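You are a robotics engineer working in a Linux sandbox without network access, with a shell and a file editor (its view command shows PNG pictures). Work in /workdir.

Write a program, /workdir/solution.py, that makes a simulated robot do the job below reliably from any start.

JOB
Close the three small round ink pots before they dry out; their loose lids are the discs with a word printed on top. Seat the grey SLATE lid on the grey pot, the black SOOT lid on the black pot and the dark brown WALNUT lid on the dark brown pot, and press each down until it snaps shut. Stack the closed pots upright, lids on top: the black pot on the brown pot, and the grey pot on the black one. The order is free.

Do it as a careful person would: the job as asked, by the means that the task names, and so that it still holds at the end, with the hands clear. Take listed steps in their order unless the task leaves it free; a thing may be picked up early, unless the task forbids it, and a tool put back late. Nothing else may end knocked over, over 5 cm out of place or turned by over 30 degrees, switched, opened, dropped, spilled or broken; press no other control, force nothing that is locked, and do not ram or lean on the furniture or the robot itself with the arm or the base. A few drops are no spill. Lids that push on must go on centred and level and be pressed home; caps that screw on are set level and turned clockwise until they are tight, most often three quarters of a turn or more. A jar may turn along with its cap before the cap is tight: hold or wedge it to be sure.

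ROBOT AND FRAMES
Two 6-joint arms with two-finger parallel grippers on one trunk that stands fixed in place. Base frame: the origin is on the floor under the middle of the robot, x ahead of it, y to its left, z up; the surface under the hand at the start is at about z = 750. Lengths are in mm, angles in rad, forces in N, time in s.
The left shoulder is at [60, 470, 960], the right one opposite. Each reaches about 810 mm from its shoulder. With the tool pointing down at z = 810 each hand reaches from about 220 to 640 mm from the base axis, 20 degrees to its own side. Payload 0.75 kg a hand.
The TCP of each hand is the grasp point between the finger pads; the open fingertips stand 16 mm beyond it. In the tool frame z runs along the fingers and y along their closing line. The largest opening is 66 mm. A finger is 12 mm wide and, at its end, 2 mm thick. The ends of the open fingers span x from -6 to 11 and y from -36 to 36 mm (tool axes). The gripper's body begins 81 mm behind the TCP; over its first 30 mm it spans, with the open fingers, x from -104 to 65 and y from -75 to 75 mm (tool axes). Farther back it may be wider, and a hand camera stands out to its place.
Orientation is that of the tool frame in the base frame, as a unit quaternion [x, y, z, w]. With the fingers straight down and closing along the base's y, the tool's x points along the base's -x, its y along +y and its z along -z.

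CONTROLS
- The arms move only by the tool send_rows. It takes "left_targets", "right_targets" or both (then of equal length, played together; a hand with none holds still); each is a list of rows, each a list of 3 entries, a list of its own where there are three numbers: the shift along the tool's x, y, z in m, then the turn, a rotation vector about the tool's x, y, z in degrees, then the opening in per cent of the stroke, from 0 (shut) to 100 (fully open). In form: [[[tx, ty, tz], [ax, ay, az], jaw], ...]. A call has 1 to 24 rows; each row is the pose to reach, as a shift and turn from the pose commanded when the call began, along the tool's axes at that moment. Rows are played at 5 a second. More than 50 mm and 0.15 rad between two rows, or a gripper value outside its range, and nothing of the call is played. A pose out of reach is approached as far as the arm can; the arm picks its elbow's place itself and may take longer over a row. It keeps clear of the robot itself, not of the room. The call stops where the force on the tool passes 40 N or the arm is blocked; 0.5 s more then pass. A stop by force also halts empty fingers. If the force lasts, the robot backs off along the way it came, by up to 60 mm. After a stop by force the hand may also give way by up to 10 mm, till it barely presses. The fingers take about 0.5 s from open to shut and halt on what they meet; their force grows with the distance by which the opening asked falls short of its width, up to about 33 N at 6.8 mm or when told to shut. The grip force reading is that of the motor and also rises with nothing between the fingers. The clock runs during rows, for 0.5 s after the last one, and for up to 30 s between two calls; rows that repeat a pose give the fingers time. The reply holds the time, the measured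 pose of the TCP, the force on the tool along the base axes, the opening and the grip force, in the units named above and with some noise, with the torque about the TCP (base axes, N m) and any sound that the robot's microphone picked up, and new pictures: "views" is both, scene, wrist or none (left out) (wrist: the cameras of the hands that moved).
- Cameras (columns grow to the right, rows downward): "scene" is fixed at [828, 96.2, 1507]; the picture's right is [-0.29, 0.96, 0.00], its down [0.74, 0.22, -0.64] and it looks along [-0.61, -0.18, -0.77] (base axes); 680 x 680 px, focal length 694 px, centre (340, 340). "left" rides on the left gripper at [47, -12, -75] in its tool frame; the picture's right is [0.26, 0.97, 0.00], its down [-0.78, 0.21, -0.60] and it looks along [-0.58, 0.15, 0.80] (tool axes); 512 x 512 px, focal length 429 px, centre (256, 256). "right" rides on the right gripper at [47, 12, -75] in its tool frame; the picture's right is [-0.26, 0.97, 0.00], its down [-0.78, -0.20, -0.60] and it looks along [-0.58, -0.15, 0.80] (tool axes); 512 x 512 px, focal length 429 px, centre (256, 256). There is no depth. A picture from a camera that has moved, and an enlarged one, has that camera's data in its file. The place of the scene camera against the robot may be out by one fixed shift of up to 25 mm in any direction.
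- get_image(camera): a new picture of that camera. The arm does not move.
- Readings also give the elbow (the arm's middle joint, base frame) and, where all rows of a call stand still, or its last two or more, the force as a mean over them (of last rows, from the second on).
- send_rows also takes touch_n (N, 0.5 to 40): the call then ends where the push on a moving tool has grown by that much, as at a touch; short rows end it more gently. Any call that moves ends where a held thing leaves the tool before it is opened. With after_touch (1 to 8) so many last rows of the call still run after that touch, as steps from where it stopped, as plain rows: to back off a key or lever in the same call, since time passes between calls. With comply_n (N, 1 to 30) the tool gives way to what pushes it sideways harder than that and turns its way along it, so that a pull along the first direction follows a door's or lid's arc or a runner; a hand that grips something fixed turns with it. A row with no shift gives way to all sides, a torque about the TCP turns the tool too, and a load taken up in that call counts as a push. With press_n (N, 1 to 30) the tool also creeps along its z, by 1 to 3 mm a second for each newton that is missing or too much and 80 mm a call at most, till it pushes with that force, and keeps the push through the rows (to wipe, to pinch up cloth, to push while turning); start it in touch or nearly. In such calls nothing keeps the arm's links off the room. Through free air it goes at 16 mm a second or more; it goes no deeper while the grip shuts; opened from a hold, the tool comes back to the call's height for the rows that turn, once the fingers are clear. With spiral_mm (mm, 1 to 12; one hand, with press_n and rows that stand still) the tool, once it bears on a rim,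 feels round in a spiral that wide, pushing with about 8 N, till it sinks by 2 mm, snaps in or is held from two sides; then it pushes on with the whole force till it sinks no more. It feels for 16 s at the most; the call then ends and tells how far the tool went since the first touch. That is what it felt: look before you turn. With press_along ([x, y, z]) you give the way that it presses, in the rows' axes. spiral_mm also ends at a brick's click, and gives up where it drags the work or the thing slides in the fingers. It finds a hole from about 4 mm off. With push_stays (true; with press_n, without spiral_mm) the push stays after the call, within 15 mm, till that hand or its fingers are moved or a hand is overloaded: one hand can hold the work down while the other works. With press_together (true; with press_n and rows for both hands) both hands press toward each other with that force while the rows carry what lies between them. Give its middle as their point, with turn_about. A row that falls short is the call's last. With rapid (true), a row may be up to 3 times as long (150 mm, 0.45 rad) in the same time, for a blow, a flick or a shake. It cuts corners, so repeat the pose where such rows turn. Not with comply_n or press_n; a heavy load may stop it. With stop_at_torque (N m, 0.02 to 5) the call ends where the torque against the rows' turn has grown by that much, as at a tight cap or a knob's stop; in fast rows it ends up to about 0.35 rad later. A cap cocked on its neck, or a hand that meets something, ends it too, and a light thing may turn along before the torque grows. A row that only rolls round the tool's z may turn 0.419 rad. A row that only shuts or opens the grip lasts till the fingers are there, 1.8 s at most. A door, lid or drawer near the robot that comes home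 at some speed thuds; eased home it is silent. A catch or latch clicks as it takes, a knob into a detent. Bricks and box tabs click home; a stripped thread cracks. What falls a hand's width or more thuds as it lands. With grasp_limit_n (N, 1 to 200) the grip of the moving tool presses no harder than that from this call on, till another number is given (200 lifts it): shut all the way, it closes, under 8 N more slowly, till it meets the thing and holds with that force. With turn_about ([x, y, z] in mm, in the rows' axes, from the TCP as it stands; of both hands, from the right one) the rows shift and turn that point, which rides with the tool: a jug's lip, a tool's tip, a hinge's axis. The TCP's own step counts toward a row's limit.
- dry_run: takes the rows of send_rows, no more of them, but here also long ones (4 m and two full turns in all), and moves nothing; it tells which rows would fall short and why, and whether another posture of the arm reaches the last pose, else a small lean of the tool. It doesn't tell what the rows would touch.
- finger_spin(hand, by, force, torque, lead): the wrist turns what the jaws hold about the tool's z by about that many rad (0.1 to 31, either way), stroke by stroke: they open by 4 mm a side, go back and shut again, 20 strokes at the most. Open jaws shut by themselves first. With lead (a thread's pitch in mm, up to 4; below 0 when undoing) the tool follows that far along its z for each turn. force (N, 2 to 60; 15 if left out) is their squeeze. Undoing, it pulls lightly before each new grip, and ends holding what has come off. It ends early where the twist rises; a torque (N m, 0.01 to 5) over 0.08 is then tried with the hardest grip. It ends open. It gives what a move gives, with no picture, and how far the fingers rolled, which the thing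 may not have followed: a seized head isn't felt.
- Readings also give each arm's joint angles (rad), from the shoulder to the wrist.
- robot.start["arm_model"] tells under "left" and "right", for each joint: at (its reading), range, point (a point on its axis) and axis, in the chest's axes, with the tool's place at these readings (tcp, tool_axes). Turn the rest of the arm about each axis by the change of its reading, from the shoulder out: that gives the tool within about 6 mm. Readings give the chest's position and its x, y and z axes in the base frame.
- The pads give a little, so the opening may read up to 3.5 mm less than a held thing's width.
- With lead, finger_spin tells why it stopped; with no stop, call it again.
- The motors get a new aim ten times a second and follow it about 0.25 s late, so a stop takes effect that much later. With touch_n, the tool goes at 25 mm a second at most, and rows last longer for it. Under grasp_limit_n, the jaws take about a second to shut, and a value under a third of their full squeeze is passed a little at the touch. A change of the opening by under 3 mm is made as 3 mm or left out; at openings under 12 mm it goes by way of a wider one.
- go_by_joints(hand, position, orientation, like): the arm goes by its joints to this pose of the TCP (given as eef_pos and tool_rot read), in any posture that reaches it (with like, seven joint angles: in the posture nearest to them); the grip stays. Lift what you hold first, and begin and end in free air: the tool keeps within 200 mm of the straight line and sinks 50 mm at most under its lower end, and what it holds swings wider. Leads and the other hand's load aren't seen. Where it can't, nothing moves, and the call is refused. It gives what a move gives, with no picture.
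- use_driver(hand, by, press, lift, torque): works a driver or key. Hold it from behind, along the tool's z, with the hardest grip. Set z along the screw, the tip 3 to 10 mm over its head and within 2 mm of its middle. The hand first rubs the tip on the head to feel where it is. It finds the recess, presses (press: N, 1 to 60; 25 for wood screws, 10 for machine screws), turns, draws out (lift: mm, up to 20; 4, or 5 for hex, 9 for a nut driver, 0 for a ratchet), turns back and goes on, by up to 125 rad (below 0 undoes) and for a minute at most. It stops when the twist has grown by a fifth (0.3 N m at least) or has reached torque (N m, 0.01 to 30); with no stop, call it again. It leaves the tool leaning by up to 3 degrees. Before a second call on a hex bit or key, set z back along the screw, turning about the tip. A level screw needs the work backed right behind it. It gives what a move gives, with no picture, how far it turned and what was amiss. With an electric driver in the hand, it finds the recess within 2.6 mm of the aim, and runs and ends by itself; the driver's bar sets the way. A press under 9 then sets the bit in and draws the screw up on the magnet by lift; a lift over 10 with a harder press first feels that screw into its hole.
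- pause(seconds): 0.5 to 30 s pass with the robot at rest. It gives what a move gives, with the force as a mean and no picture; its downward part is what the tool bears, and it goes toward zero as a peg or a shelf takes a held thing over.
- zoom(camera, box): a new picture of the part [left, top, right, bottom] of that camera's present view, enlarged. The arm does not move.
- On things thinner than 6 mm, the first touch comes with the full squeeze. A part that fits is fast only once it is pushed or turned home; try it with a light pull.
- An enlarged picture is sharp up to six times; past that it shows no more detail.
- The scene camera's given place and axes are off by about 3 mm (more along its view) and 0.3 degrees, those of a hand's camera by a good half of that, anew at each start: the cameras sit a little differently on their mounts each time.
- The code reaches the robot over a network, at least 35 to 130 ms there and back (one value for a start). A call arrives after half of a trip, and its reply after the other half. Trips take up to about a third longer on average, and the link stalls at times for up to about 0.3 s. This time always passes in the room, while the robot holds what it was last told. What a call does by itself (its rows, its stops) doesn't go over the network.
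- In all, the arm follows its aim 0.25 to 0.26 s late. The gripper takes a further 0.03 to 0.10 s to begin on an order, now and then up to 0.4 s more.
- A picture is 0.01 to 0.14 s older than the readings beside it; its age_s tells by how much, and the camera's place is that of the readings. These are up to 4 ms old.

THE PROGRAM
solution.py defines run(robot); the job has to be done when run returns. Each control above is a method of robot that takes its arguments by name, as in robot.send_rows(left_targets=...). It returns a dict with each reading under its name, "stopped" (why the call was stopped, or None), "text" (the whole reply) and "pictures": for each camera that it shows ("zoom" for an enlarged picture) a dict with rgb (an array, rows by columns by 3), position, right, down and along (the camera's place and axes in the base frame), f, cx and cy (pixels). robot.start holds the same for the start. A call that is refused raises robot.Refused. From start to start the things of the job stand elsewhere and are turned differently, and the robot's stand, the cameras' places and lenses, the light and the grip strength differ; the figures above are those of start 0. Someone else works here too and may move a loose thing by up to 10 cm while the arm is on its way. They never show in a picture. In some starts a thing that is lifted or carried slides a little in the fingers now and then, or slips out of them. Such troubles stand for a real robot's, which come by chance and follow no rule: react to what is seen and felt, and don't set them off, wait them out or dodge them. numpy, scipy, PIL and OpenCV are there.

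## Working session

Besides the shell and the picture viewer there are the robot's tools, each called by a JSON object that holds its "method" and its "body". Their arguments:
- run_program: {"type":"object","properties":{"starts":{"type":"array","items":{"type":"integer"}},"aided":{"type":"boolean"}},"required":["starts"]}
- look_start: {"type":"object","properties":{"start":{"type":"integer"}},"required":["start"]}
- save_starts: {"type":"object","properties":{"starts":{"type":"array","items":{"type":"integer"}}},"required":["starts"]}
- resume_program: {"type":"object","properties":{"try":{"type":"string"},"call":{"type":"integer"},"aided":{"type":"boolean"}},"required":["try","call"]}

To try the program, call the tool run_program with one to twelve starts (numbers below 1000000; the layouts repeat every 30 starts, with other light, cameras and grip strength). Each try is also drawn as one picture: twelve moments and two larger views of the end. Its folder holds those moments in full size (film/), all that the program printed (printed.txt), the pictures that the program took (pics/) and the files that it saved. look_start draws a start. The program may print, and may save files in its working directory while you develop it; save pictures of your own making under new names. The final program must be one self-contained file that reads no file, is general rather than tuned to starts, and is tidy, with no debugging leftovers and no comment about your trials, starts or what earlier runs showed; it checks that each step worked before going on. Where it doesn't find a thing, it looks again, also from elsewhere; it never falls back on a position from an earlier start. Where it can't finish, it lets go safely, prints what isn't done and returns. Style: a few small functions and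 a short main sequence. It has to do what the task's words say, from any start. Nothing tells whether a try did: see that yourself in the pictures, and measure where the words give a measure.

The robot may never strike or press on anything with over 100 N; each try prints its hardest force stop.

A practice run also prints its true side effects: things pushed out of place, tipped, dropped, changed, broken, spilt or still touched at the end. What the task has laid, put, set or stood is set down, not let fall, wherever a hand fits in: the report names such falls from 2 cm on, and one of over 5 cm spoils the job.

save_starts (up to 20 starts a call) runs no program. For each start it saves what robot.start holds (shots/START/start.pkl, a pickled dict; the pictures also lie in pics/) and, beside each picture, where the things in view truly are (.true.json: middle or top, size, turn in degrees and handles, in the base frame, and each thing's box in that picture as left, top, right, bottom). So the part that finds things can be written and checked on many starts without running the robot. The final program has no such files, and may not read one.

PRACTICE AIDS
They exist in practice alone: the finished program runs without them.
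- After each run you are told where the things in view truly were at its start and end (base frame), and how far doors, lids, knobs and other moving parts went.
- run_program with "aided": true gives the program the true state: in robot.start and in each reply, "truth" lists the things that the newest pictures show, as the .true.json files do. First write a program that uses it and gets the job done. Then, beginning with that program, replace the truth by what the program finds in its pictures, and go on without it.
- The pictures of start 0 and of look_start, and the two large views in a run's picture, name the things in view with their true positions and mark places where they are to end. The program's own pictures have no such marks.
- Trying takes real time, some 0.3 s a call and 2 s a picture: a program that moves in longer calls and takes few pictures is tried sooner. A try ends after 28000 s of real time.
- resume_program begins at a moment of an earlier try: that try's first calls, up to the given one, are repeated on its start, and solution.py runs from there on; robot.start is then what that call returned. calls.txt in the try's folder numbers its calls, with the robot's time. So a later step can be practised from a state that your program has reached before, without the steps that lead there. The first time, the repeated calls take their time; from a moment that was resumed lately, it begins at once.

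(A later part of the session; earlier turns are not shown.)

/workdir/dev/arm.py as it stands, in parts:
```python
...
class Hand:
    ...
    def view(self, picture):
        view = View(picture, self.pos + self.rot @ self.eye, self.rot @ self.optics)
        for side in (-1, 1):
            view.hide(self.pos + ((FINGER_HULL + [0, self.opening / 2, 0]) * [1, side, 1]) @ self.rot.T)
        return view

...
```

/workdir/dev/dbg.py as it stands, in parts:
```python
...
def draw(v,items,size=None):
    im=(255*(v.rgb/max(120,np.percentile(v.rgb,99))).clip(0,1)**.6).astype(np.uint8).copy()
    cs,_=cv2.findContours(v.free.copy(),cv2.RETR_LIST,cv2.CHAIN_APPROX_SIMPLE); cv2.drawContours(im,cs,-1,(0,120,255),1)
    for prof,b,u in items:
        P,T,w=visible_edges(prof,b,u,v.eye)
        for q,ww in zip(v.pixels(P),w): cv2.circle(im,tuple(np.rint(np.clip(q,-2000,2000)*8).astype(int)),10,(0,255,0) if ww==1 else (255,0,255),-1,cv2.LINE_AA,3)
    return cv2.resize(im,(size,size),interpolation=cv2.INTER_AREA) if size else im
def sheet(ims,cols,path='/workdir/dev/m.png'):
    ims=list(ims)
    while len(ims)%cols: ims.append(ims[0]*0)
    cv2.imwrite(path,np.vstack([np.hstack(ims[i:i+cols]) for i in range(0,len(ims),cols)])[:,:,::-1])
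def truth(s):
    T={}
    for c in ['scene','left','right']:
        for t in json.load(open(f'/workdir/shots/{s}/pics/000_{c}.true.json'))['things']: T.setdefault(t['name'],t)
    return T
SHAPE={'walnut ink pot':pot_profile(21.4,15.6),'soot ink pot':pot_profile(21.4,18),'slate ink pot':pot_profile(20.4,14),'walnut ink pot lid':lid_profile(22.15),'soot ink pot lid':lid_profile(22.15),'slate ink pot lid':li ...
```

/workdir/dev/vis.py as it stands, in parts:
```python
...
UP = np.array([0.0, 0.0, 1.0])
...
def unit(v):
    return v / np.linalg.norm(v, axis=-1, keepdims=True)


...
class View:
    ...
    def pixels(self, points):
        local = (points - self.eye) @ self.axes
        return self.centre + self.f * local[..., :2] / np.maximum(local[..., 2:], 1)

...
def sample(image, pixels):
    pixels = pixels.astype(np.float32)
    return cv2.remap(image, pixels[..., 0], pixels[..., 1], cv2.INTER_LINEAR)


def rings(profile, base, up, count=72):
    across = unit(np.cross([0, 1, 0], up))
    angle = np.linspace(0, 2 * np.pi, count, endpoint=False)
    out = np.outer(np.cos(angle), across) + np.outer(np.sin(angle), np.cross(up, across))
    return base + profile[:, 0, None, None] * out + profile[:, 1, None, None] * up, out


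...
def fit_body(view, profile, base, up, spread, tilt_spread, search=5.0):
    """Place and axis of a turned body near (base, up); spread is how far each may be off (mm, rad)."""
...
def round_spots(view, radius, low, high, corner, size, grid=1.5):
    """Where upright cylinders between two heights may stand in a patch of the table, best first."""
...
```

```bash
cd /workdir/dev; cat > c3.py <<'E'
from arm import *
from dbg import *
import glob,time
def getview(d):
    h=Hand.__new__(Hand); h.pos,h.read_rot,h.skew,h.eye,h.optics,h.opening=d['pos'],d['rot'],np.eye(3),d['eye'],d['optics'],d['opening']
    return h.view(d['pic'])
def load():
    for f in sorted(glob.glob('/workdir/runs/00[89]_*/data.pkl')):
        T,D=pickle.load(open(f,'rb')); s=int(f.split('start')[1].split('/')[0]); T=truth(s)
        names=[n for n in T if n in SHAPE or 'washi' in n]; C=np.array([T[n]['centre'][:2] for n in names])
        for d in D:
            if d['kind']=='farzoom':
                e=np.linalg.norm(C-d['at'][:2],axis=1); d['name']=names[e.argmin()] if e.min()<42 else 'none'; d['e']=e.min()
            if 'zoom' in d['kind']:
                d['start']=s; yield d
def top_patch(v,base,up,h,k=5,r=16):
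    g=np.arange(-r*k,r*k+1)/k; a=unit(np.cross([0,1,0],up)); b=np.cross(up,a)
    return sample(v.rgb,v.pixels(base+h*up+g[None,:,None]*a-g[:,None,None]*b))
if __name__=='__main__':
    out=[]
    for d in load():
        v=getview(d); at=d['at']
        sp=round_spots(v,21.5,750,760,at[:2]-15,(30,30)); zv=sp[0][0] if sp else 0
        if sp: at=sp[0][1]
        fits={n:fit_body(v,SHAPE[n],at,UP,10,.06)[:4] for n in list(SHAPE)[:4]}
        out.append(dict(start=d['start'],kind=d['kind'],name=d['name'],votes=d.get('votes',0),zv=zv,fits=fits,e=d.get('e',0)))
    pickle.dump(out,open('c3.pkl','wb'))
E
time python3 c3.py; cat > c4.py <<'E'
from dbg import *
O=pickle.load(open('c3.pkl','rb'))
for kind in ('farzoom','nearzoom'):
  for n in list(SHAPE)+['washi tape roll','none']:
    R=[o for o in O if o['kind']==kind and o['name']==n]
    if not R: continue
    S=np.array([[f[2] for f in o['fits'].values()] for o in R])
    print(kind,n,len(R),'votes',np.percentile([o['votes'] for o in R],[0,20,50,100]),'zv',np.percentile([o['zv'] for o in R],[0,20,50,100]),'best',np.bincount(S.argmax(1),minlength=4),'med',np.median(S,0),'max',np.percentile(S.max(1),[0,20,100]))
E
python3 c4.py
```

```text
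farzoom walnut ink pot 15 votes [0.54 0.78 0.8  0.85] zv [0.57 0.76 0.79 0.84] best [ 3  0  0 12] med [0.51 0.43 0.43 0.56] max [0.52 0.54 0.62]
farzoom soot ink pot 23 votes [0.47 0.54 0.76 0.86] zv [0.46 0.5  0.72 0.83] best [ 0  8  1 14] med [0.41 0.51 0.4  0.49] max [0.12 0.28 0.61]
farzoom slate ink pot 11 votes [0.54 0.7  0.73 0.81] zv [0.54 0.68 0.69 0.78] best [0 0 5 6] med [0.4  0.37 0.49 0.47] max [0.46 0.49 0.56]
farzoom walnut ink pot lid 15 votes [0.79 0.81 0.83 0.85] zv [0.78 0.8  0.82 0.84] best [ 0  0  0 15] med [0.34 0.31 0.33 0.65] max [0.59 0.64 0.7 ]
farzoom soot ink pot lid 18 votes [0.5  0.65 0.85 0.88] zv [0.51 0.65 0.83 0.85] best [ 0  0  0 18] med [0.34 0.3  0.34 0.65] max [0.44 0.63 0.7 ]
farzoom slate ink pot lid 13 votes [0.57 0.78 0.79 0.82] zv [0.58 0.76 0.76 0.77] best [ 0  0  0 13] med [0.35 0.29 0.35 0.62] max [0.56 0.6  0.67]
farzoom washi tape roll 12 votes [0.53 0.59 0.86 0.9 ] zv [0.52 0.62 0.86 0.88] best [0 0 3 9] med [0.35 0.35 0.37 0.44] max [0.22 0.39 0.46]
farzoom none 75 votes [0.4  0.43 0.48 0.88] zv [0.38 0.51 0.57 0.86] best [ 0  8  3 64] med [0.23 0.23 0.23 0.28] max [0.2  0.24 0.43]
nearzoom walnut ink pot 13 votes [0. 0. 0. 0.] zv [0.73 0.77 0.79 0.84] best [ 1  0  0 12] med [0.51 0.44 0.46 0.55] max [0.5  0.53 0.58]
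nearzoom soot ink pot 26 votes [0. 0. 0. 0.] zv [0.59 0.73 0.75 0.85] best [ 0 25  0  1] med [0.45 0.55 0.45 0.48] max [0.2  0.53 0.61]
nearzoom slate ink pot 13 votes [0. 0. 0. 0.] zv [0.69 0.71 0.72 0.76] best [0 0 6 7] med [0.43 0.39 0.51 0.52] max [0.47 0.51 0.56]
nearzoom walnut ink pot lid 13 votes [0. 0. 0. 0.] zv [0.78 0.78 0.8  0.83] best [ 0  0  0 13] med [0.31 0.27 0.31 0.69] max [0.67 0.68 0.73]
nearzoom soot ink pot lid 13 votes [0. 0. 0. 0.] zv [0.78 0.84 0.84 0.85] best [ 0  0  0 13] med [0.29 0.27 0.31 0.67] max [0.6  0.66 0.68]
nearzoom slate ink pot lid 13 votes [0. 0. 0. 0.] zv [0.74 0.75 0.76 0.78] best [ 0  0  0 13] med [0.27 0.26 0.31 0.63] max [0.6  0.62 0.64]
real	2m33.248s
user	4m55.972s
sys	0m3.458s
```

```bash
cd /workdir/dev; cat > c5.py <<'E'
from c3 import *
O=pickle.load(open('c3.pkl','rb')); ims=[]
for d,o in zip(load(),O):
    best=max(o['fits'],key=lambda n:o['fits'][n][2]); f=o['fits'][best]
    if (o['name']=='none' and (o['votes']>.65 or f[2]>.4)) or (o['name']!='none' and f[2]<.4):
        print(len(ims),o['start'],o['kind'],d['side'],o['name'],round(float(o['votes']),2),round(o['e']),d['at'],best,f[0],f[2:])
        ims.append(draw(getview(d),[(SHAPE[best],f[0],f[1])],200))
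sheet(ims,6)
print(np.percentile([o['e'] for o in O if o['kind']=='farzoom' and o['name']!='none'],[10,50,90,100]))
E
python3 c5.py
```

```text
0 3 farzoom left soot ink pot 0.47 18 [337.   31.5 750. ] slate ink pot [333.95  32.   752.55] (np.float64(0.11691875519156716), np.float64(1.0000000000000002))
1 11 farzoom right none 0.88 46 [ 409.  -355.5  750. ] walnut ink pot lid [ 409.19 -356.81  750.32] (np.float64(0.43379938436033816), np.float64(0.9999999999999999))
2 11 farzoom right none 0.6 162 [ 643. -312.  750.] walnut ink pot lid [ 648.44 -313.9   746.17] (np.float64(0.40384418920885684), np.float64(0.9999999999999997))
3 12 farzoom right soot ink pot 0.47 21 [382.  -49.5 750. ] walnut ink pot lid [381.12 -50.27 745.74] (np.float64(0.13744143705362277), np.float64(1.0000000000000002))
4 13 farzoom right soot ink pot 0.5 15 [ 413.5 -118.5  750. ] walnut ink pot lid [ 417.8  -120.73  744.54] (np.float64(0.13345610615600273), np.float64(1.0000000000000002))
5 14 nearzoom left soot ink pot 0.0 0 [493.5 -42.  750. ] walnut ink pot lid [493.91 -42.65 744.6 ] (np.float64(0.2042710271004656), np.float64(0.9999999999999997))
6 15 farzoom right washi tape roll 0.63 31 [ 440.5 -303.   750. ] slate ink pot [ 440.97 -301.57  745.82] (np.float64(0.38646853466266895), np.float64(0.8335273573923166))
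7 15 farzoom right washi tape roll 0.53 19 [ 422.5 -295.5  750. ] slate ink pot [ 440.93 -301.61  745.84] (np.float64(0.3865924378074876), np.float64(0.8287037037037037))
8 15 farzoom right soot ink pot 0.5 28 [488.5 -31.5 750. ] walnut ink pot lid [485.   -32.19 750.72] (np.float64(0.15749454739967947), np.float64(0.9999999999999997))
9 4 farzoom left soot ink pot 0.55 13 [364.   46.5 750. ] walnut ink pot lid [370.05  40.65 727.15] (np.float64(0.13469216051298122), np.float64(0.9999999999999997))
10 4 farzoom right none 0.68 235 [ 650.5 -223.5  750. ] walnut ink pot lid [ 644.07 -224.48  759.87] (np.float64(0.32914934773194787), np.float64(0.9999999999999999))
11 8 farzoom right washi tape roll 0.54 11 [ 421. -312.  750.] walnut ink pot lid [ 432.23 -323.36  726.33] (np.float64(0.21712748702884951), np.float64(0.9999999999999997))
12 9 farzoom right washi tape roll 0.68 35 [ 439. -330.  750.] slate ink pot [ 438.6  -327.53  750.07] (np.float64(0.37698339096729266), np.float64(1.0000000000000004))
[10.58 19.42 32.91 41.11]
```

View /workdir/dev/m.png

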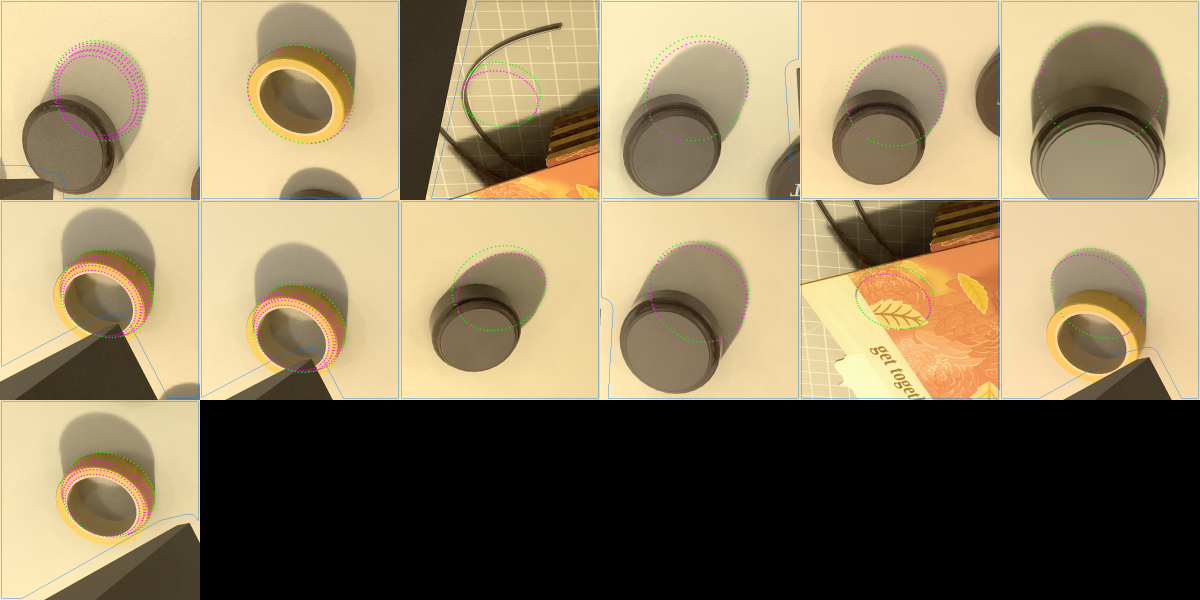

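```bash
cd /workdir/dev; cat > c6.py <<'E'
from c3 import *
O=pickle.load(open('c3.pkl','rb')); P=[]
for d,o in zip(load(),O):
    v=getview(d); best=max(o['fits'],key=lambda n:o['fits'][n][2]); f=o['fits'][best]
    o['patch']=top_patch(v,f[0],f[1],SHAPE[best][-1,1]); o['best']=best; o['score']=f[2]
    if 'lid' not in o['name'] and o['name'] in SHAPE and f[2]>.4:
        pb=max(list(SHAPE)[:3],key=lambda n:o['fits'][n][2]); b,u=o['fits'][pb][:2]; r,h=SHAPE[pb][1,0],SHAPE[pb][-1,1]
        def col(prof,mask=None):
            p,out=rings(np.array(prof,float),b,u); px=v.pixels(p); ok=sample(v.free,px)>0
            if mask is not None: ok&=(out@unit((v.eye-b)*[1,1,0])*mask>0.3)
            return np.median(sample(v.rgb,px)[ok],0)
        o['top']=col([(x,h) for x in (4,8,12)]); o['side']=col([(r,z) for z in (3,5,7)],1); o['shoulder']=col([(r-.4,h-5.6),(r-2.25,h-3),(r-2.7,h-1.1)],1); o['table']=col([(x,0) for x in (28,30,32)])
        o['med']=np.median(v.rgb,(0,1)); o['elev']=np.degrees(np.arcsin(unit(v.eye-b)@u))
pickle.dump(O,open('c6.pkl','wb'))
E
python3 c6.py; cat > c7.py <<'E'
from dbg import *
O=pickle.load(open('c6.pkl','rb'))
WORDS={'WALNUT':(26.5,4),'SOOT':(24.5,6.7),'SLATE':(21.7,4.7)}
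def word_picture(word,length,height,k=5):
    im=np.zeros((200,900),np.uint8); cv2.putText(im,word,(20,150),cv2.FONT_HERSHEY_COMPLEX,4,255,TH)
    x,y,w,h=cv2.boundingRect(im)
    im=cv2.resize(im[y:y+h,x:x+w],(round(length*k),round(height*k)),interpolation=cv2.INTER_AREA)
    return cv2.GaussianBlur(np.pad(im,((6,6),(3,3))).astype(np.float32),(0,0),BL)
def read(p,Tm):
    g=p.mean(2); g=cv2.GaussianBlur(g,(0,0),1)-cv2.GaussianBlur(g,(0,0),25)
    S=np.zeros(3)
    for a in range(0,360,3):
        r=cv2.warpAffine(g,cv2.getRotationMatrix2D((80,80),a,1),(161,161))[50:111]
        S=np.maximum(S,[cv2.matchTemplate(r,t,cv2.TM_CCOEFF_NORMED).max() for t in Tm])
    return S
import time
for TH,BL in ((10,1.5),(14,1.5),(12,2.2)):
  Tm=[word_picture(w,*s) for w,s in WORDS.items()]; print(TH,BL); t=time.time()
  for n in list(SHAPE)+['washi tape roll','none']:
    S=np.array([read(o['patch'],Tm) for o in O if o['name']==n and o['score']>.3])
    print(' ',n,len(S),'min',S.min(0),'med',np.median(S,0),'max',S.max(0),'arg',np.bincount(S.argmax(1),minlength=3),'margin',np.diff(np.sort(S,1))[:,1].min().round(2))
  print(time.time()-t)
for n in list(SHAPE)[:3]:
    print(n)
    for o in O:
        if o['name']==n and 'top' in o and o['kind']=='nearzoom' and o['start']<10:
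            print('  ',o['start'],'el',round(o['elev']),'top',o['top']/o['med'],'side',o['side']/o['med'],'sh',o['shoulder']/o['med'],'tab',o['med'],np.array([f[2] for f in o['fits'].values()][:3]))
E
python3 c7.py
```

```text
Still running in the background as job /tmp/bash_jobs.1000/51ba4d904df1 (pid 2474).
```

```bash
cat /tmp/bash_jobs.1000/51ba4d904df1/stdout | head -50; cat /tmp/bash_jobs.1000/51ba4d904df1/stderr | tail; top -b -n1 | head -12; nproc
```

```text
top - 05:19:56 up 58 min,  0 users,  load average: 1.00, 1.00, 0.73
Tasks: 82 total, 2 running, 80 sleep, 0 d-sleep, 0 stopped, 0 zombie
%Cpu(s): 51.2 us,  2.3 sy,  0.0 ni, 46.5 id,  0.0 wa,  0.0 hi,  0.0 si,  0.0 st 
MiB Mem :   3984.7 total,   3558.9 free,    446.7 used,    200.4 buff/cache     
MiB Swap:      0.0 total,      0.0 free,      0.0 used.   3538.0 avail Mem 

  PID USER      PR  NI    VIRT    RES    SHR S  %CPU  %MEM     TIME+ COMMAND
 2481 agent     20   0  524240 170716  47420 R  95.9   4.2   9:37.46 python3.13
    1 root      10 -10   62484  11344   9072 S   0.0   0.3   0:18.11 process_a+
    2 root      20   0       0      0      0 S   0.0   0.0   0:00.00 kthreadd
    3 root      20   0       0      0      0 S   0.0   0.0   0:00.00 pool_work+
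    4 root       0 -20       0      0      0 I   0.0   0.0   0:00.00 kworker/R+
2
```

```bash
kill -- -$(cat /tmp/bash_jobs.1000/51ba4d904df1/pid); cd /workdir/dev; cat > c7.py <<'E'
from dbg import *
O=pickle.load(open('c6.pkl','rb'))
WORDS={'WALNUT':(26.5,4),'SOOT':(24.5,6.7),'SLATE':(21.7,4.7)}
GX,GY=np.meshgrid(np.arange(-14,14.1,.4),np.arange(-4.4,4.5,.4))
def word_picture(word,length,height):
    im=np.zeros((300,900),np.uint8); cv2.putText(im,word,(150,200),cv2.FONT_HERSHEY_COMPLEX,4,255,TH)
    x,y,w,h=cv2.boundingRect(im)
    im=cv2.GaussianBlur(im.astype(np.float32),(0,0),BL*w/length,sigmaY=BL*h/height)
    T=np.array([sample(im,np.dstack([x+w/2+(GX+dx)*w/length,y+h/2+(GY+dy)*h/height])).ravel() for dx in(-.8,-.4,0,.4,.8) for dy in (-.8,-.4,0,.4,.8)])
    return unit(T-T.mean(1,keepdims=True))
def read(p,Tm):
    g=p.mean(2); g=cv2.GaussianBlur(g,(0,0),1)-cv2.GaussianBlur(g,(0,0),25)
    z=(GX+1j*GY).ravel()*np.exp(1j*np.radians(np.arange(0,360,2)))[:,None]*5
    S=sample(g,np.dstack([z.real,z.imag])+80); S=unit(S-S.mean(1,keepdims=True))
    return np.array([(S@t.T).max() for t in Tm])
import time
if __name__=='__main__':
 for TH,BL in ((10,.3),(14,.3),(12,.45)):
  Tm=[word_picture(w,*s) for w,s in WORDS.items()]; print(TH,BL); t=time.time()
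  for n in list(SHAPE)+['washi tape roll','none']:
    S=np.array([read(o['patch'],Tm) for o in O if o['name']==n and o['score']>.3])
    print(' ',n,len(S),'min',S.min(0),'med',np.median(S,0),'max',S.max(0),'arg',np.bincount(S.argmax(1),minlength=3),'margin',np.diff(np.sort(S,1))[:,1].min().round(2))
  print(time.time()-t)
 for n in list(SHAPE)[:3]:
    print(n)
    for o in O:
        if o['name']==n and 'top' in o and o['kind']=='nearzoom' and o['start']<10:
            print('  ',o['start'],'el',round(o['elev']),'top',o['top']/o['med'],'side',o['side']/o['med'],'sh',o['shoulder']/o['med'],'tab',o['med'],np.array([f[2] for f in o['fits'].values()][:3]))
E
timeout 200 python3 c7.py
```

```text
10 0.3
  walnut ink pot 28 min [ 0.12  0.12 -0.01] med [0.19 0.21 0.12] max [0.27 0.32 0.26] arg [ 6 21  1] margin 0.0
  soot ink pot 43 min [0.11 0.11 0.05] med [0.21 0.24 0.23] max [0.24 0.31 0.31] arg [ 2 33  8] margin 0.0
  slate ink pot 24 min [ 0.08  0.08 -0.04] med [0.17 0.17 0.08] max [0.23 0.33 0.27] arg [ 6 18  0] margin 0.0
  walnut ink pot lid 28 min [0.67 0.3  0.33] med [0.69 0.31 0.35] max [0.7  0.32 0.37] arg [28  0  0] margin 0.32
  soot ink pot lid 31 min [0.31 0.21 0.22] med [0.31 0.81 0.38] max [0.33 0.83 0.39] arg [ 2 29  0] margin 0.08
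  slate ink pot lid 26 min [0.33 0.4  0.54] med [0.33 0.44 0.58] max [0.35 0.46 0.59] arg [ 0  0 26] margin 0.12
  washi tape roll 11 min [0.16 0.18 0.24] med [0.2  0.26 0.31] max [0.28 0.29 0.35] arg [ 0  0 11] margin 0.03
  none 21 min [0.16 0.18 0.12] med [0.22 0.24 0.24] max [0.51 0.35 0.43] arg [6 9 6] margin 0.0
5.081816673278809
14 0.3
  walnut ink pot 28 min [ 0.11  0.11 -0.02] med [0.18 0.22 0.13] max [0.27 0.35 0.27] arg [ 2 26  0] margin 0.0
  soot ink pot 43 min [0.1  0.12 0.04] med [0.21 0.27 0.24] max [0.25 0.34 0.32] arg [ 1 35  7] margin 0.0
  slate ink pot 24 min [ 0.07  0.07 -0.06] med [0.17 0.19 0.08] max [0.24 0.35 0.29] arg [ 3 21  0] margin 0.0
  walnut ink pot lid 28 min [0.69 0.32 0.34] med [0.71 0.33 0.37] max [0.72 0.34 0.39] arg [28  0  0] margin 0.32
  soot ink pot lid 31 min [0.31 0.24 0.24] med [0.32 0.79 0.37] max [0.33 0.81 0.39] arg [ 2 29  0] margin 0.07
  slate ink pot lid 26 min [0.34 0.46 0.54] med [0.35 0.49 0.57] max [0.37 0.51 0.59] arg [ 0  0 26] margin 0.06
  washi tape roll 11 min [0.16 0.21 0.27] med [0.21 0.3  0.34] max [0.29 0.32 0.38] arg [ 0  0 11] margin 0.02
  none 21 min [0.16 0.18 0.12] med [0.22 0.26 0.25] max [0.55 0.39 0.45] arg [7 9 5] margin 0.0
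4.225219488143921
12 0.45
  walnut ink pot 28 min [ 0.14  0.13 -0.02] med [0.21 0.23 0.14] max [0.3  0.38 0.3 ] arg [ 3 24  1] margin 0.0
  soot ink pot 43 min [0.11 0.12 0.05] med [0.23 0.29 0.26] max [0.28 0.36 0.35] arg [ 1 37  5] margin 0.0
  slate ink pot 24 min [ 0.09  0.08 -0.07] med [0.19 0.2  0.1 ] max [0.27 0.39 0.33] arg [ 3 21  0] margin 0.0
  walnut ink pot lid 28 min [0.68 0.33 0.36] med [0.7  0.34 0.38] max [0.72 0.35 0.4 ] arg [28  0  0] margin 0.3
  soot ink pot lid 31 min [0.33 0.26 0.27] med [0.34 0.8  0.4 ] max [0.36 0.82 0.42] arg [ 2 29  0] margin 0.08
  slate ink pot lid 26 min [0.36 0.47 0.56] med [0.38 0.5  0.59] max [0.39 0.52 0.61] arg [ 0  0 26] margin 0.07
  washi tape roll 11 min [0.19 0.22 0.3 ] med [0.23 0.32 0.38] max [0.31 0.35 0.42] arg [ 0  0 11] margin 0.03
  none 21 min [0.18 0.19 0.14] med [0.23 0.27 0.24] max [0.58 0.43 0.49] arg [9 8 4] margin 0.0
4.7655181884765625
walnut ink pot
   3 el 63 top [0.56 0.5  0.49] side [0.24 0.2  0.16] sh [0.22 0.16 0.11] tab [151. 129.  81.] [0.52 0.45 0.48]
   4 el 63 top [0.52 0.44 0.43] side [0.36 0.33 0.31] sh [0.3  0.23 0.19] tab [138. 115.  76.] [0.51 0.43 0.45]
   6 el 62 top [0.56 0.49 0.48] side [0.23 0.19 0.13] sh [0.24 0.18 0.12] tab [130. 108.  65.] [0.48 0.43 0.44]
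   7 el 60 top [0.52 0.44 0.41] side [0.29 0.23 0.15] sh [0.26 0.18 0.12] tab [108.  88.  56.] [0.53 0.46 0.47]
   8 el 62 top [0.56 0.5  0.49] side [0.21 0.17 0.13] sh [0.2  0.15 0.11] tab [131. 105.  66.] [0.51 0.45 0.49]
   9 el 62 top [0.54 0.48 0.46] side [0.29 0.25 0.21] sh [0.27 0.19 0.13] tab [130. 108.  69.] [0.52 0.44 0.47]
soot ink pot
   3 el 63 top [0.6  0.58 0.57] side [0.42 0.39 0.35] sh [0.25 0.2  0.16] tab [88. 75. 50.] [0.44 0.56 0.47]
   3 el 63 top [0.34 0.32 0.32] side [0.42 0.4  0.41] sh [0.24 0.21 0.2 ] tab [133. 114.  74.] [0.45 0.55 0.44]
   4 el 63 top [0.48 0.46 0.49] side [0.2  0.18 0.16] sh [0.17 0.14 0.12] tab [162. 136.  87.] [0.44 0.53 0.45]
   4 el 61 top [0.34 0.31 0.32] side [0.34 0.33 0.32] sh [0.22 0.19 0.19] tab [159. 134.  85.] [0.45 0.55 0.44]
   6 el 62 top [0.48 0.48 0.5 ] side [0.18 0.16 0.11] sh [0.15 0.12 0.09] tab [145. 123.  75.] [0.43 0.52 0.45]
   6 el 63 top [0.33 0.3  0.31] side [0.37 0.36 0.33] sh [0.2  0.17 0.14] tab [136. 120.  73.] [0.45 0.54 0.44]
   7 el 61 top [0.47 0.46 0.49] side [0.2  0.16 0.11] sh [0.16 0.12 0.08] tab [129. 107.  68.] [0.45 0.54 0.48]
   7 el 62 top [0.34 0.31 0.31] side [0.35 0.34 0.31] sh [0.22 0.18 0.14] tab [136. 113.  71.] [0.44 0.51 0.43]
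   8 el 57 top [0.53 0.52 0.56] side [0.15 0.13 0.1 ] sh [0.14 0.12 0.1 ] tab [148. 121.  76.] [0.52 0.61 0.53]
   8 el 60 top [0.37 0.35 0.36] side [0.3  0.29 0.28] sh [0.2  0.18 0.16] tab [172. 135.  84.] [0.45 0.54 0.44]
   9 el 55 top [0.53 0.53 0.56] side [0.16 0.13 0.1 ] sh [0.15 0.12 0.09] tab [161. 138.  88.] [0.48 0.55 0.48]
   9 el 60 top [0.37 0.35 0.36] side [0.31 0.28 0.25] sh [0.19 0.16 0.14] tab [147. 128.  81.] [0.45 0.53 0.44]
slate ink pot
   3 el 61 top [0.57 0.58 0.63] side [0.22 0.21 0.2 ] sh [0.22 0.2  0.2 ] tab [185. 161. 104.] [0.44 0.44 0.51]
   4 el 63 top [0.52 0.51 0.57] side [0.28 0.27 0.26] sh [0.25 0.24 0.24] tab [198. 167. 107.] [0.43 0.39 0.49]
   6 el 61 top [0.49 0.48 0.53] side [0.31 0.3  0.3 ] sh [0.23 0.22 0.24] tab [168. 149.  95.] [0.43 0.39 0.51]
   7 el 62 top [0.48 0.48 0.53] side [0.36 0.34 0.34] sh [0.28 0.27 0.3 ] tab [179. 153.  98.] [0.42 0.38 0.5 ]
   8 el 60 top [0.61 0.6  0.68] side [0.23 0.21 0.2 ] sh [0.22 0.21 0.22] tab [189. 153.  92.] [0.44 0.43 0.51]
   9 el 60 top [0.51 0.51 0.56] side [0.31 0.29 0.3 ] sh [0.28 0.27 0.3 ] tab [150. 132.  87.] [0.39 0.37 0.51]
```

```bash
cd /workdir/dev; cat > c8.py <<'E'
import c7
from c7 import *
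c7.TH,c7.BL=11,.3
def read(p,Tm,hp):
    g=p.mean(2); g=cv2.GaussianBlur(g,(0,0),1)-cv2.GaussianBlur(g,(0,0),hp)
    z=(GX+1j*GY).ravel()*np.exp(1j*np.radians(np.arange(0,360,2)))[:,None]*5
    S=sample(g,np.dstack([z.real,z.imag])+80); S=unit(S-S.mean(1,keepdims=True))
    return np.array([(S@t.T).max() for t in Tm])
for w,(L,Hh) in WORDS.items():
    P=[o['patch'] for o in O if o['name']==w.lower()+' ink pot lid' and o['kind']=='nearzoom'][:3]
    R=[(np.mean([read(p,[word_picture(w,L+a,Hh+b)],25) for p in P]),L+a,Hh+b) for a in np.arange(-1.5,3.1,.5) for b in (-.3,0,.3,.6)]
    print(w,np.array(sorted(R)[-3:]))
for n in list(SHAPE)[:3]:
  for kind in ('farzoom','nearzoom'):
    R=[o for o in O if o['name']==n and 'top' in o and o['kind']==kind]
    t=np.array([o['top']/o['med'] for o in R]); s=np.array([o['shoulder']/o['med'] for o in R]); S=np.array([[f[2] for f in o['fits'].values()][:3] for o in R]); i=list(SHAPE).index(n)
    pr=lambda x:np.percentile(x,[0,10,50,90,100]).round(3).tolist()
    print(n,kind,len(R),'\n  r-g',pr(t[:,0]-t[:,1]),'r-b',pr(t[:,0]-t[:,2]),'g',pr(t[:,1]),'\n  sh r-b',pr(s[:,0]-s[:,2]),'sh b',pr(s[:,2]),'margin',pr(S[:,i]-np.delete(S,i,1).max(1)))
E
timeout 400 python3 c8.py
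```

```text
WALNUT [[ 0.77 25.5   4.  ]
 [ 0.78 25.    4.  ]
 [ 0.78 25.    3.7 ]]
SOOT [[ 0.84 25.    6.4 ]
 [ 0.85 25.5   6.7 ]
 [ 0.85 25.5   6.4 ]]
SLATE [[ 0.74 24.2   5.3 ]
 [ 0.76 24.7   5.  ]
 [ 0.76 24.7   5.3 ]]
walnut ink pot farzoom 15 
  r-g [0.049, 0.058, 0.076, 0.085, 0.087] r-b [0.056, 0.066, 0.103, 0.119, 0.137] g [0.337, 0.355, 0.372, 0.479, 0.496] 
  sh r-b [0.085, 0.094, 0.117, 0.135, 0.151] sh b [0.096, 0.096, 0.139, 0.198, 0.211] margin [0.022, 0.035, 0.071, 0.093, 0.098]
walnut ink pot nearzoom 13 
  r-g [0.055, 0.059, 0.063, 0.075, 0.077] r-b [0.06, 0.064, 0.072, 0.108, 0.115] g [0.441, 0.443, 0.494, 0.518, 0.7] 
  sh r-b [0.097, 0.101, 0.118, 0.145, 0.175] sh b [0.107, 0.109, 0.13, 0.197, 0.22] margin [0.019, 0.032, 0.052, 0.07, 0.083]
soot ink pot farzoom 18 
  r-g [0.001, 0.008, 0.022, 0.025, 0.089] r-b [-0.059, -0.026, 0.015, 0.031, 0.139] g [0.282, 0.293, 0.336, 0.507, 0.61] 
  sh r-b [0.031, 0.035, 0.048, 0.076, 0.14] sh b [0.075, 0.097, 0.134, 0.166, 0.177] margin [-0.097, 0.059, 0.092, 0.108, 0.11]
soot ink pot nearzoom 25 
  r-g [0.003, 0.006, 0.02, 0.026, 0.029] r-b [-0.035, -0.026, 0.008, 0.027, 0.034] g [0.302, 0.315, 0.389, 0.524, 0.583] 
  sh r-b [0.032, 0.037, 0.052, 0.071, 0.09] sh b [0.082, 0.089, 0.132, 0.178, 0.216] margin [0.05, 0.064, 0.084, 0.099, 0.111]
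slate ink pot farzoom 11 
  r-g [-0.003, -0.002, 0.002, 0.006, 0.007] r-b [-0.08, -0.073, -0.051, -0.04, -0.039] g [0.478, 0.483, 0.529, 0.663, 0.667] 
  sh r-b [-0.012, -0.009, 0.007, 0.033, 0.034] sh b [0.137, 0.17, 0.195, 0.265, 0.268] margin [0.028, 0.04, 0.075, 0.091, 0.111]
slate ink pot nearzoom 13 
  r-g [-0.006, -0.001, 0.003, 0.009, 0.01] r-b [-0.072, -0.07, -0.052, -0.044, -0.042] g [0.477, 0.484, 0.515, 0.575, 0.603] 
  sh r-b [-0.019, -0.015, 0.0, 0.02, 0.028] sh b [0.196, 0.2, 0.223, 0.285, 0.302] margin [0.062, 0.063, 0.08, 0.097, 0.124]
```

```bash
cd /workdir/dev; cat > c9.py <<'E'
from c3 import *
for s in (0,1,2,5):
  T=truth(s)
  if s==0: pass
  for n in T:
    if n in('paper bag album','grid craft mat'): print(s,T['soot ink pot lid']['centre'],T[n])
# overhead mosaic from the scene camera of start 8, with all pot places of all layouts relative to the soot lid
import os
best=None
st=pickle.load(open('/workdir/shots/8/start.pkl','rb')); T=truth(8)
d=[x for x in pickle.load(open('/workdir/runs/009_start8/data.pkl','rb'))[1] if x['kind']=='far']
v=mk(st['pictures']['scene']); c0=np.array(T['soot ink pot lid']['centre'][:2])
X,Y=np.meshgrid(np.arange(400,-120,-.6),np.arange(400,-400,-.6),indexing='ij')
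im=sample(v.rgb,v.pixels(np.dstack([X+c0[0],Y+c0[1],X*0+756]))); im=(255*(im/im.max())**.6).astype(np.uint8)
for s in range(30):
    T=truth(s); c=np.array(T['soot ink pot lid']['centre'][:2])
    for n,col in zip(list(SHAPE)[:3],((255,80,0),(0,0,255),(0,200,0))):
        if n in T:
            p=np.array(T[n]['centre'][:2])-c; cv2.circle(im,(int((400-p[1])/.6),int((400-p[0])/.6)),int(21.5/.6),col,1)
cv2.imwrite('m.png',cv2.resize(im,None,fx=.7,fy=.7,interpolation=cv2.INTER_AREA)[:,:,::-1])
E
python3 c9.py
```

```text
1 [310.0, -50.0, 753.0] {'name': 'paper bag album', 'centre': [656.0, -130.0, 767.0], 'size': [160.0, 156.0, 30.0], 'yaw': -66.0, 'tilt': 0, 'foot_top_z': [752.0, 782.0], 'box': [579, 333, 674, 449]}
1 [310.0, -50.0, 753.0] {'name': 'grid craft mat', 'centre': [659.0, -279.0, 751.0], 'size': [490.0, 337.0, 2.0], 'yaw': -90.0, 'tilt': 0, 'foot_top_z': [750.0, 752.0], 'box': [507, 324, 676, 522]}
5 [360.0, -50.0, 753.0] {'name': 'grid craft mat', 'centre': [709.0, -279.0, 751.0], 'size': [490.0, 337.0, 2.0], 'yaw': -90.0, 'tilt': 0, 'foot_top_z': [750.0, 752.0], 'box': [0, 554, 357, 680]}
5 [360.0, -50.0, 753.0] {'name': 'paper bag album', 'centre': [706.0, -130.0, 767.0], 'size': [160.0, 156.0, 30.0], 'yaw': -66.0, 'tilt': 0, 'foot_top_z': [752.0, 782.0], 'box': [306, 600, 370, 680]}
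```

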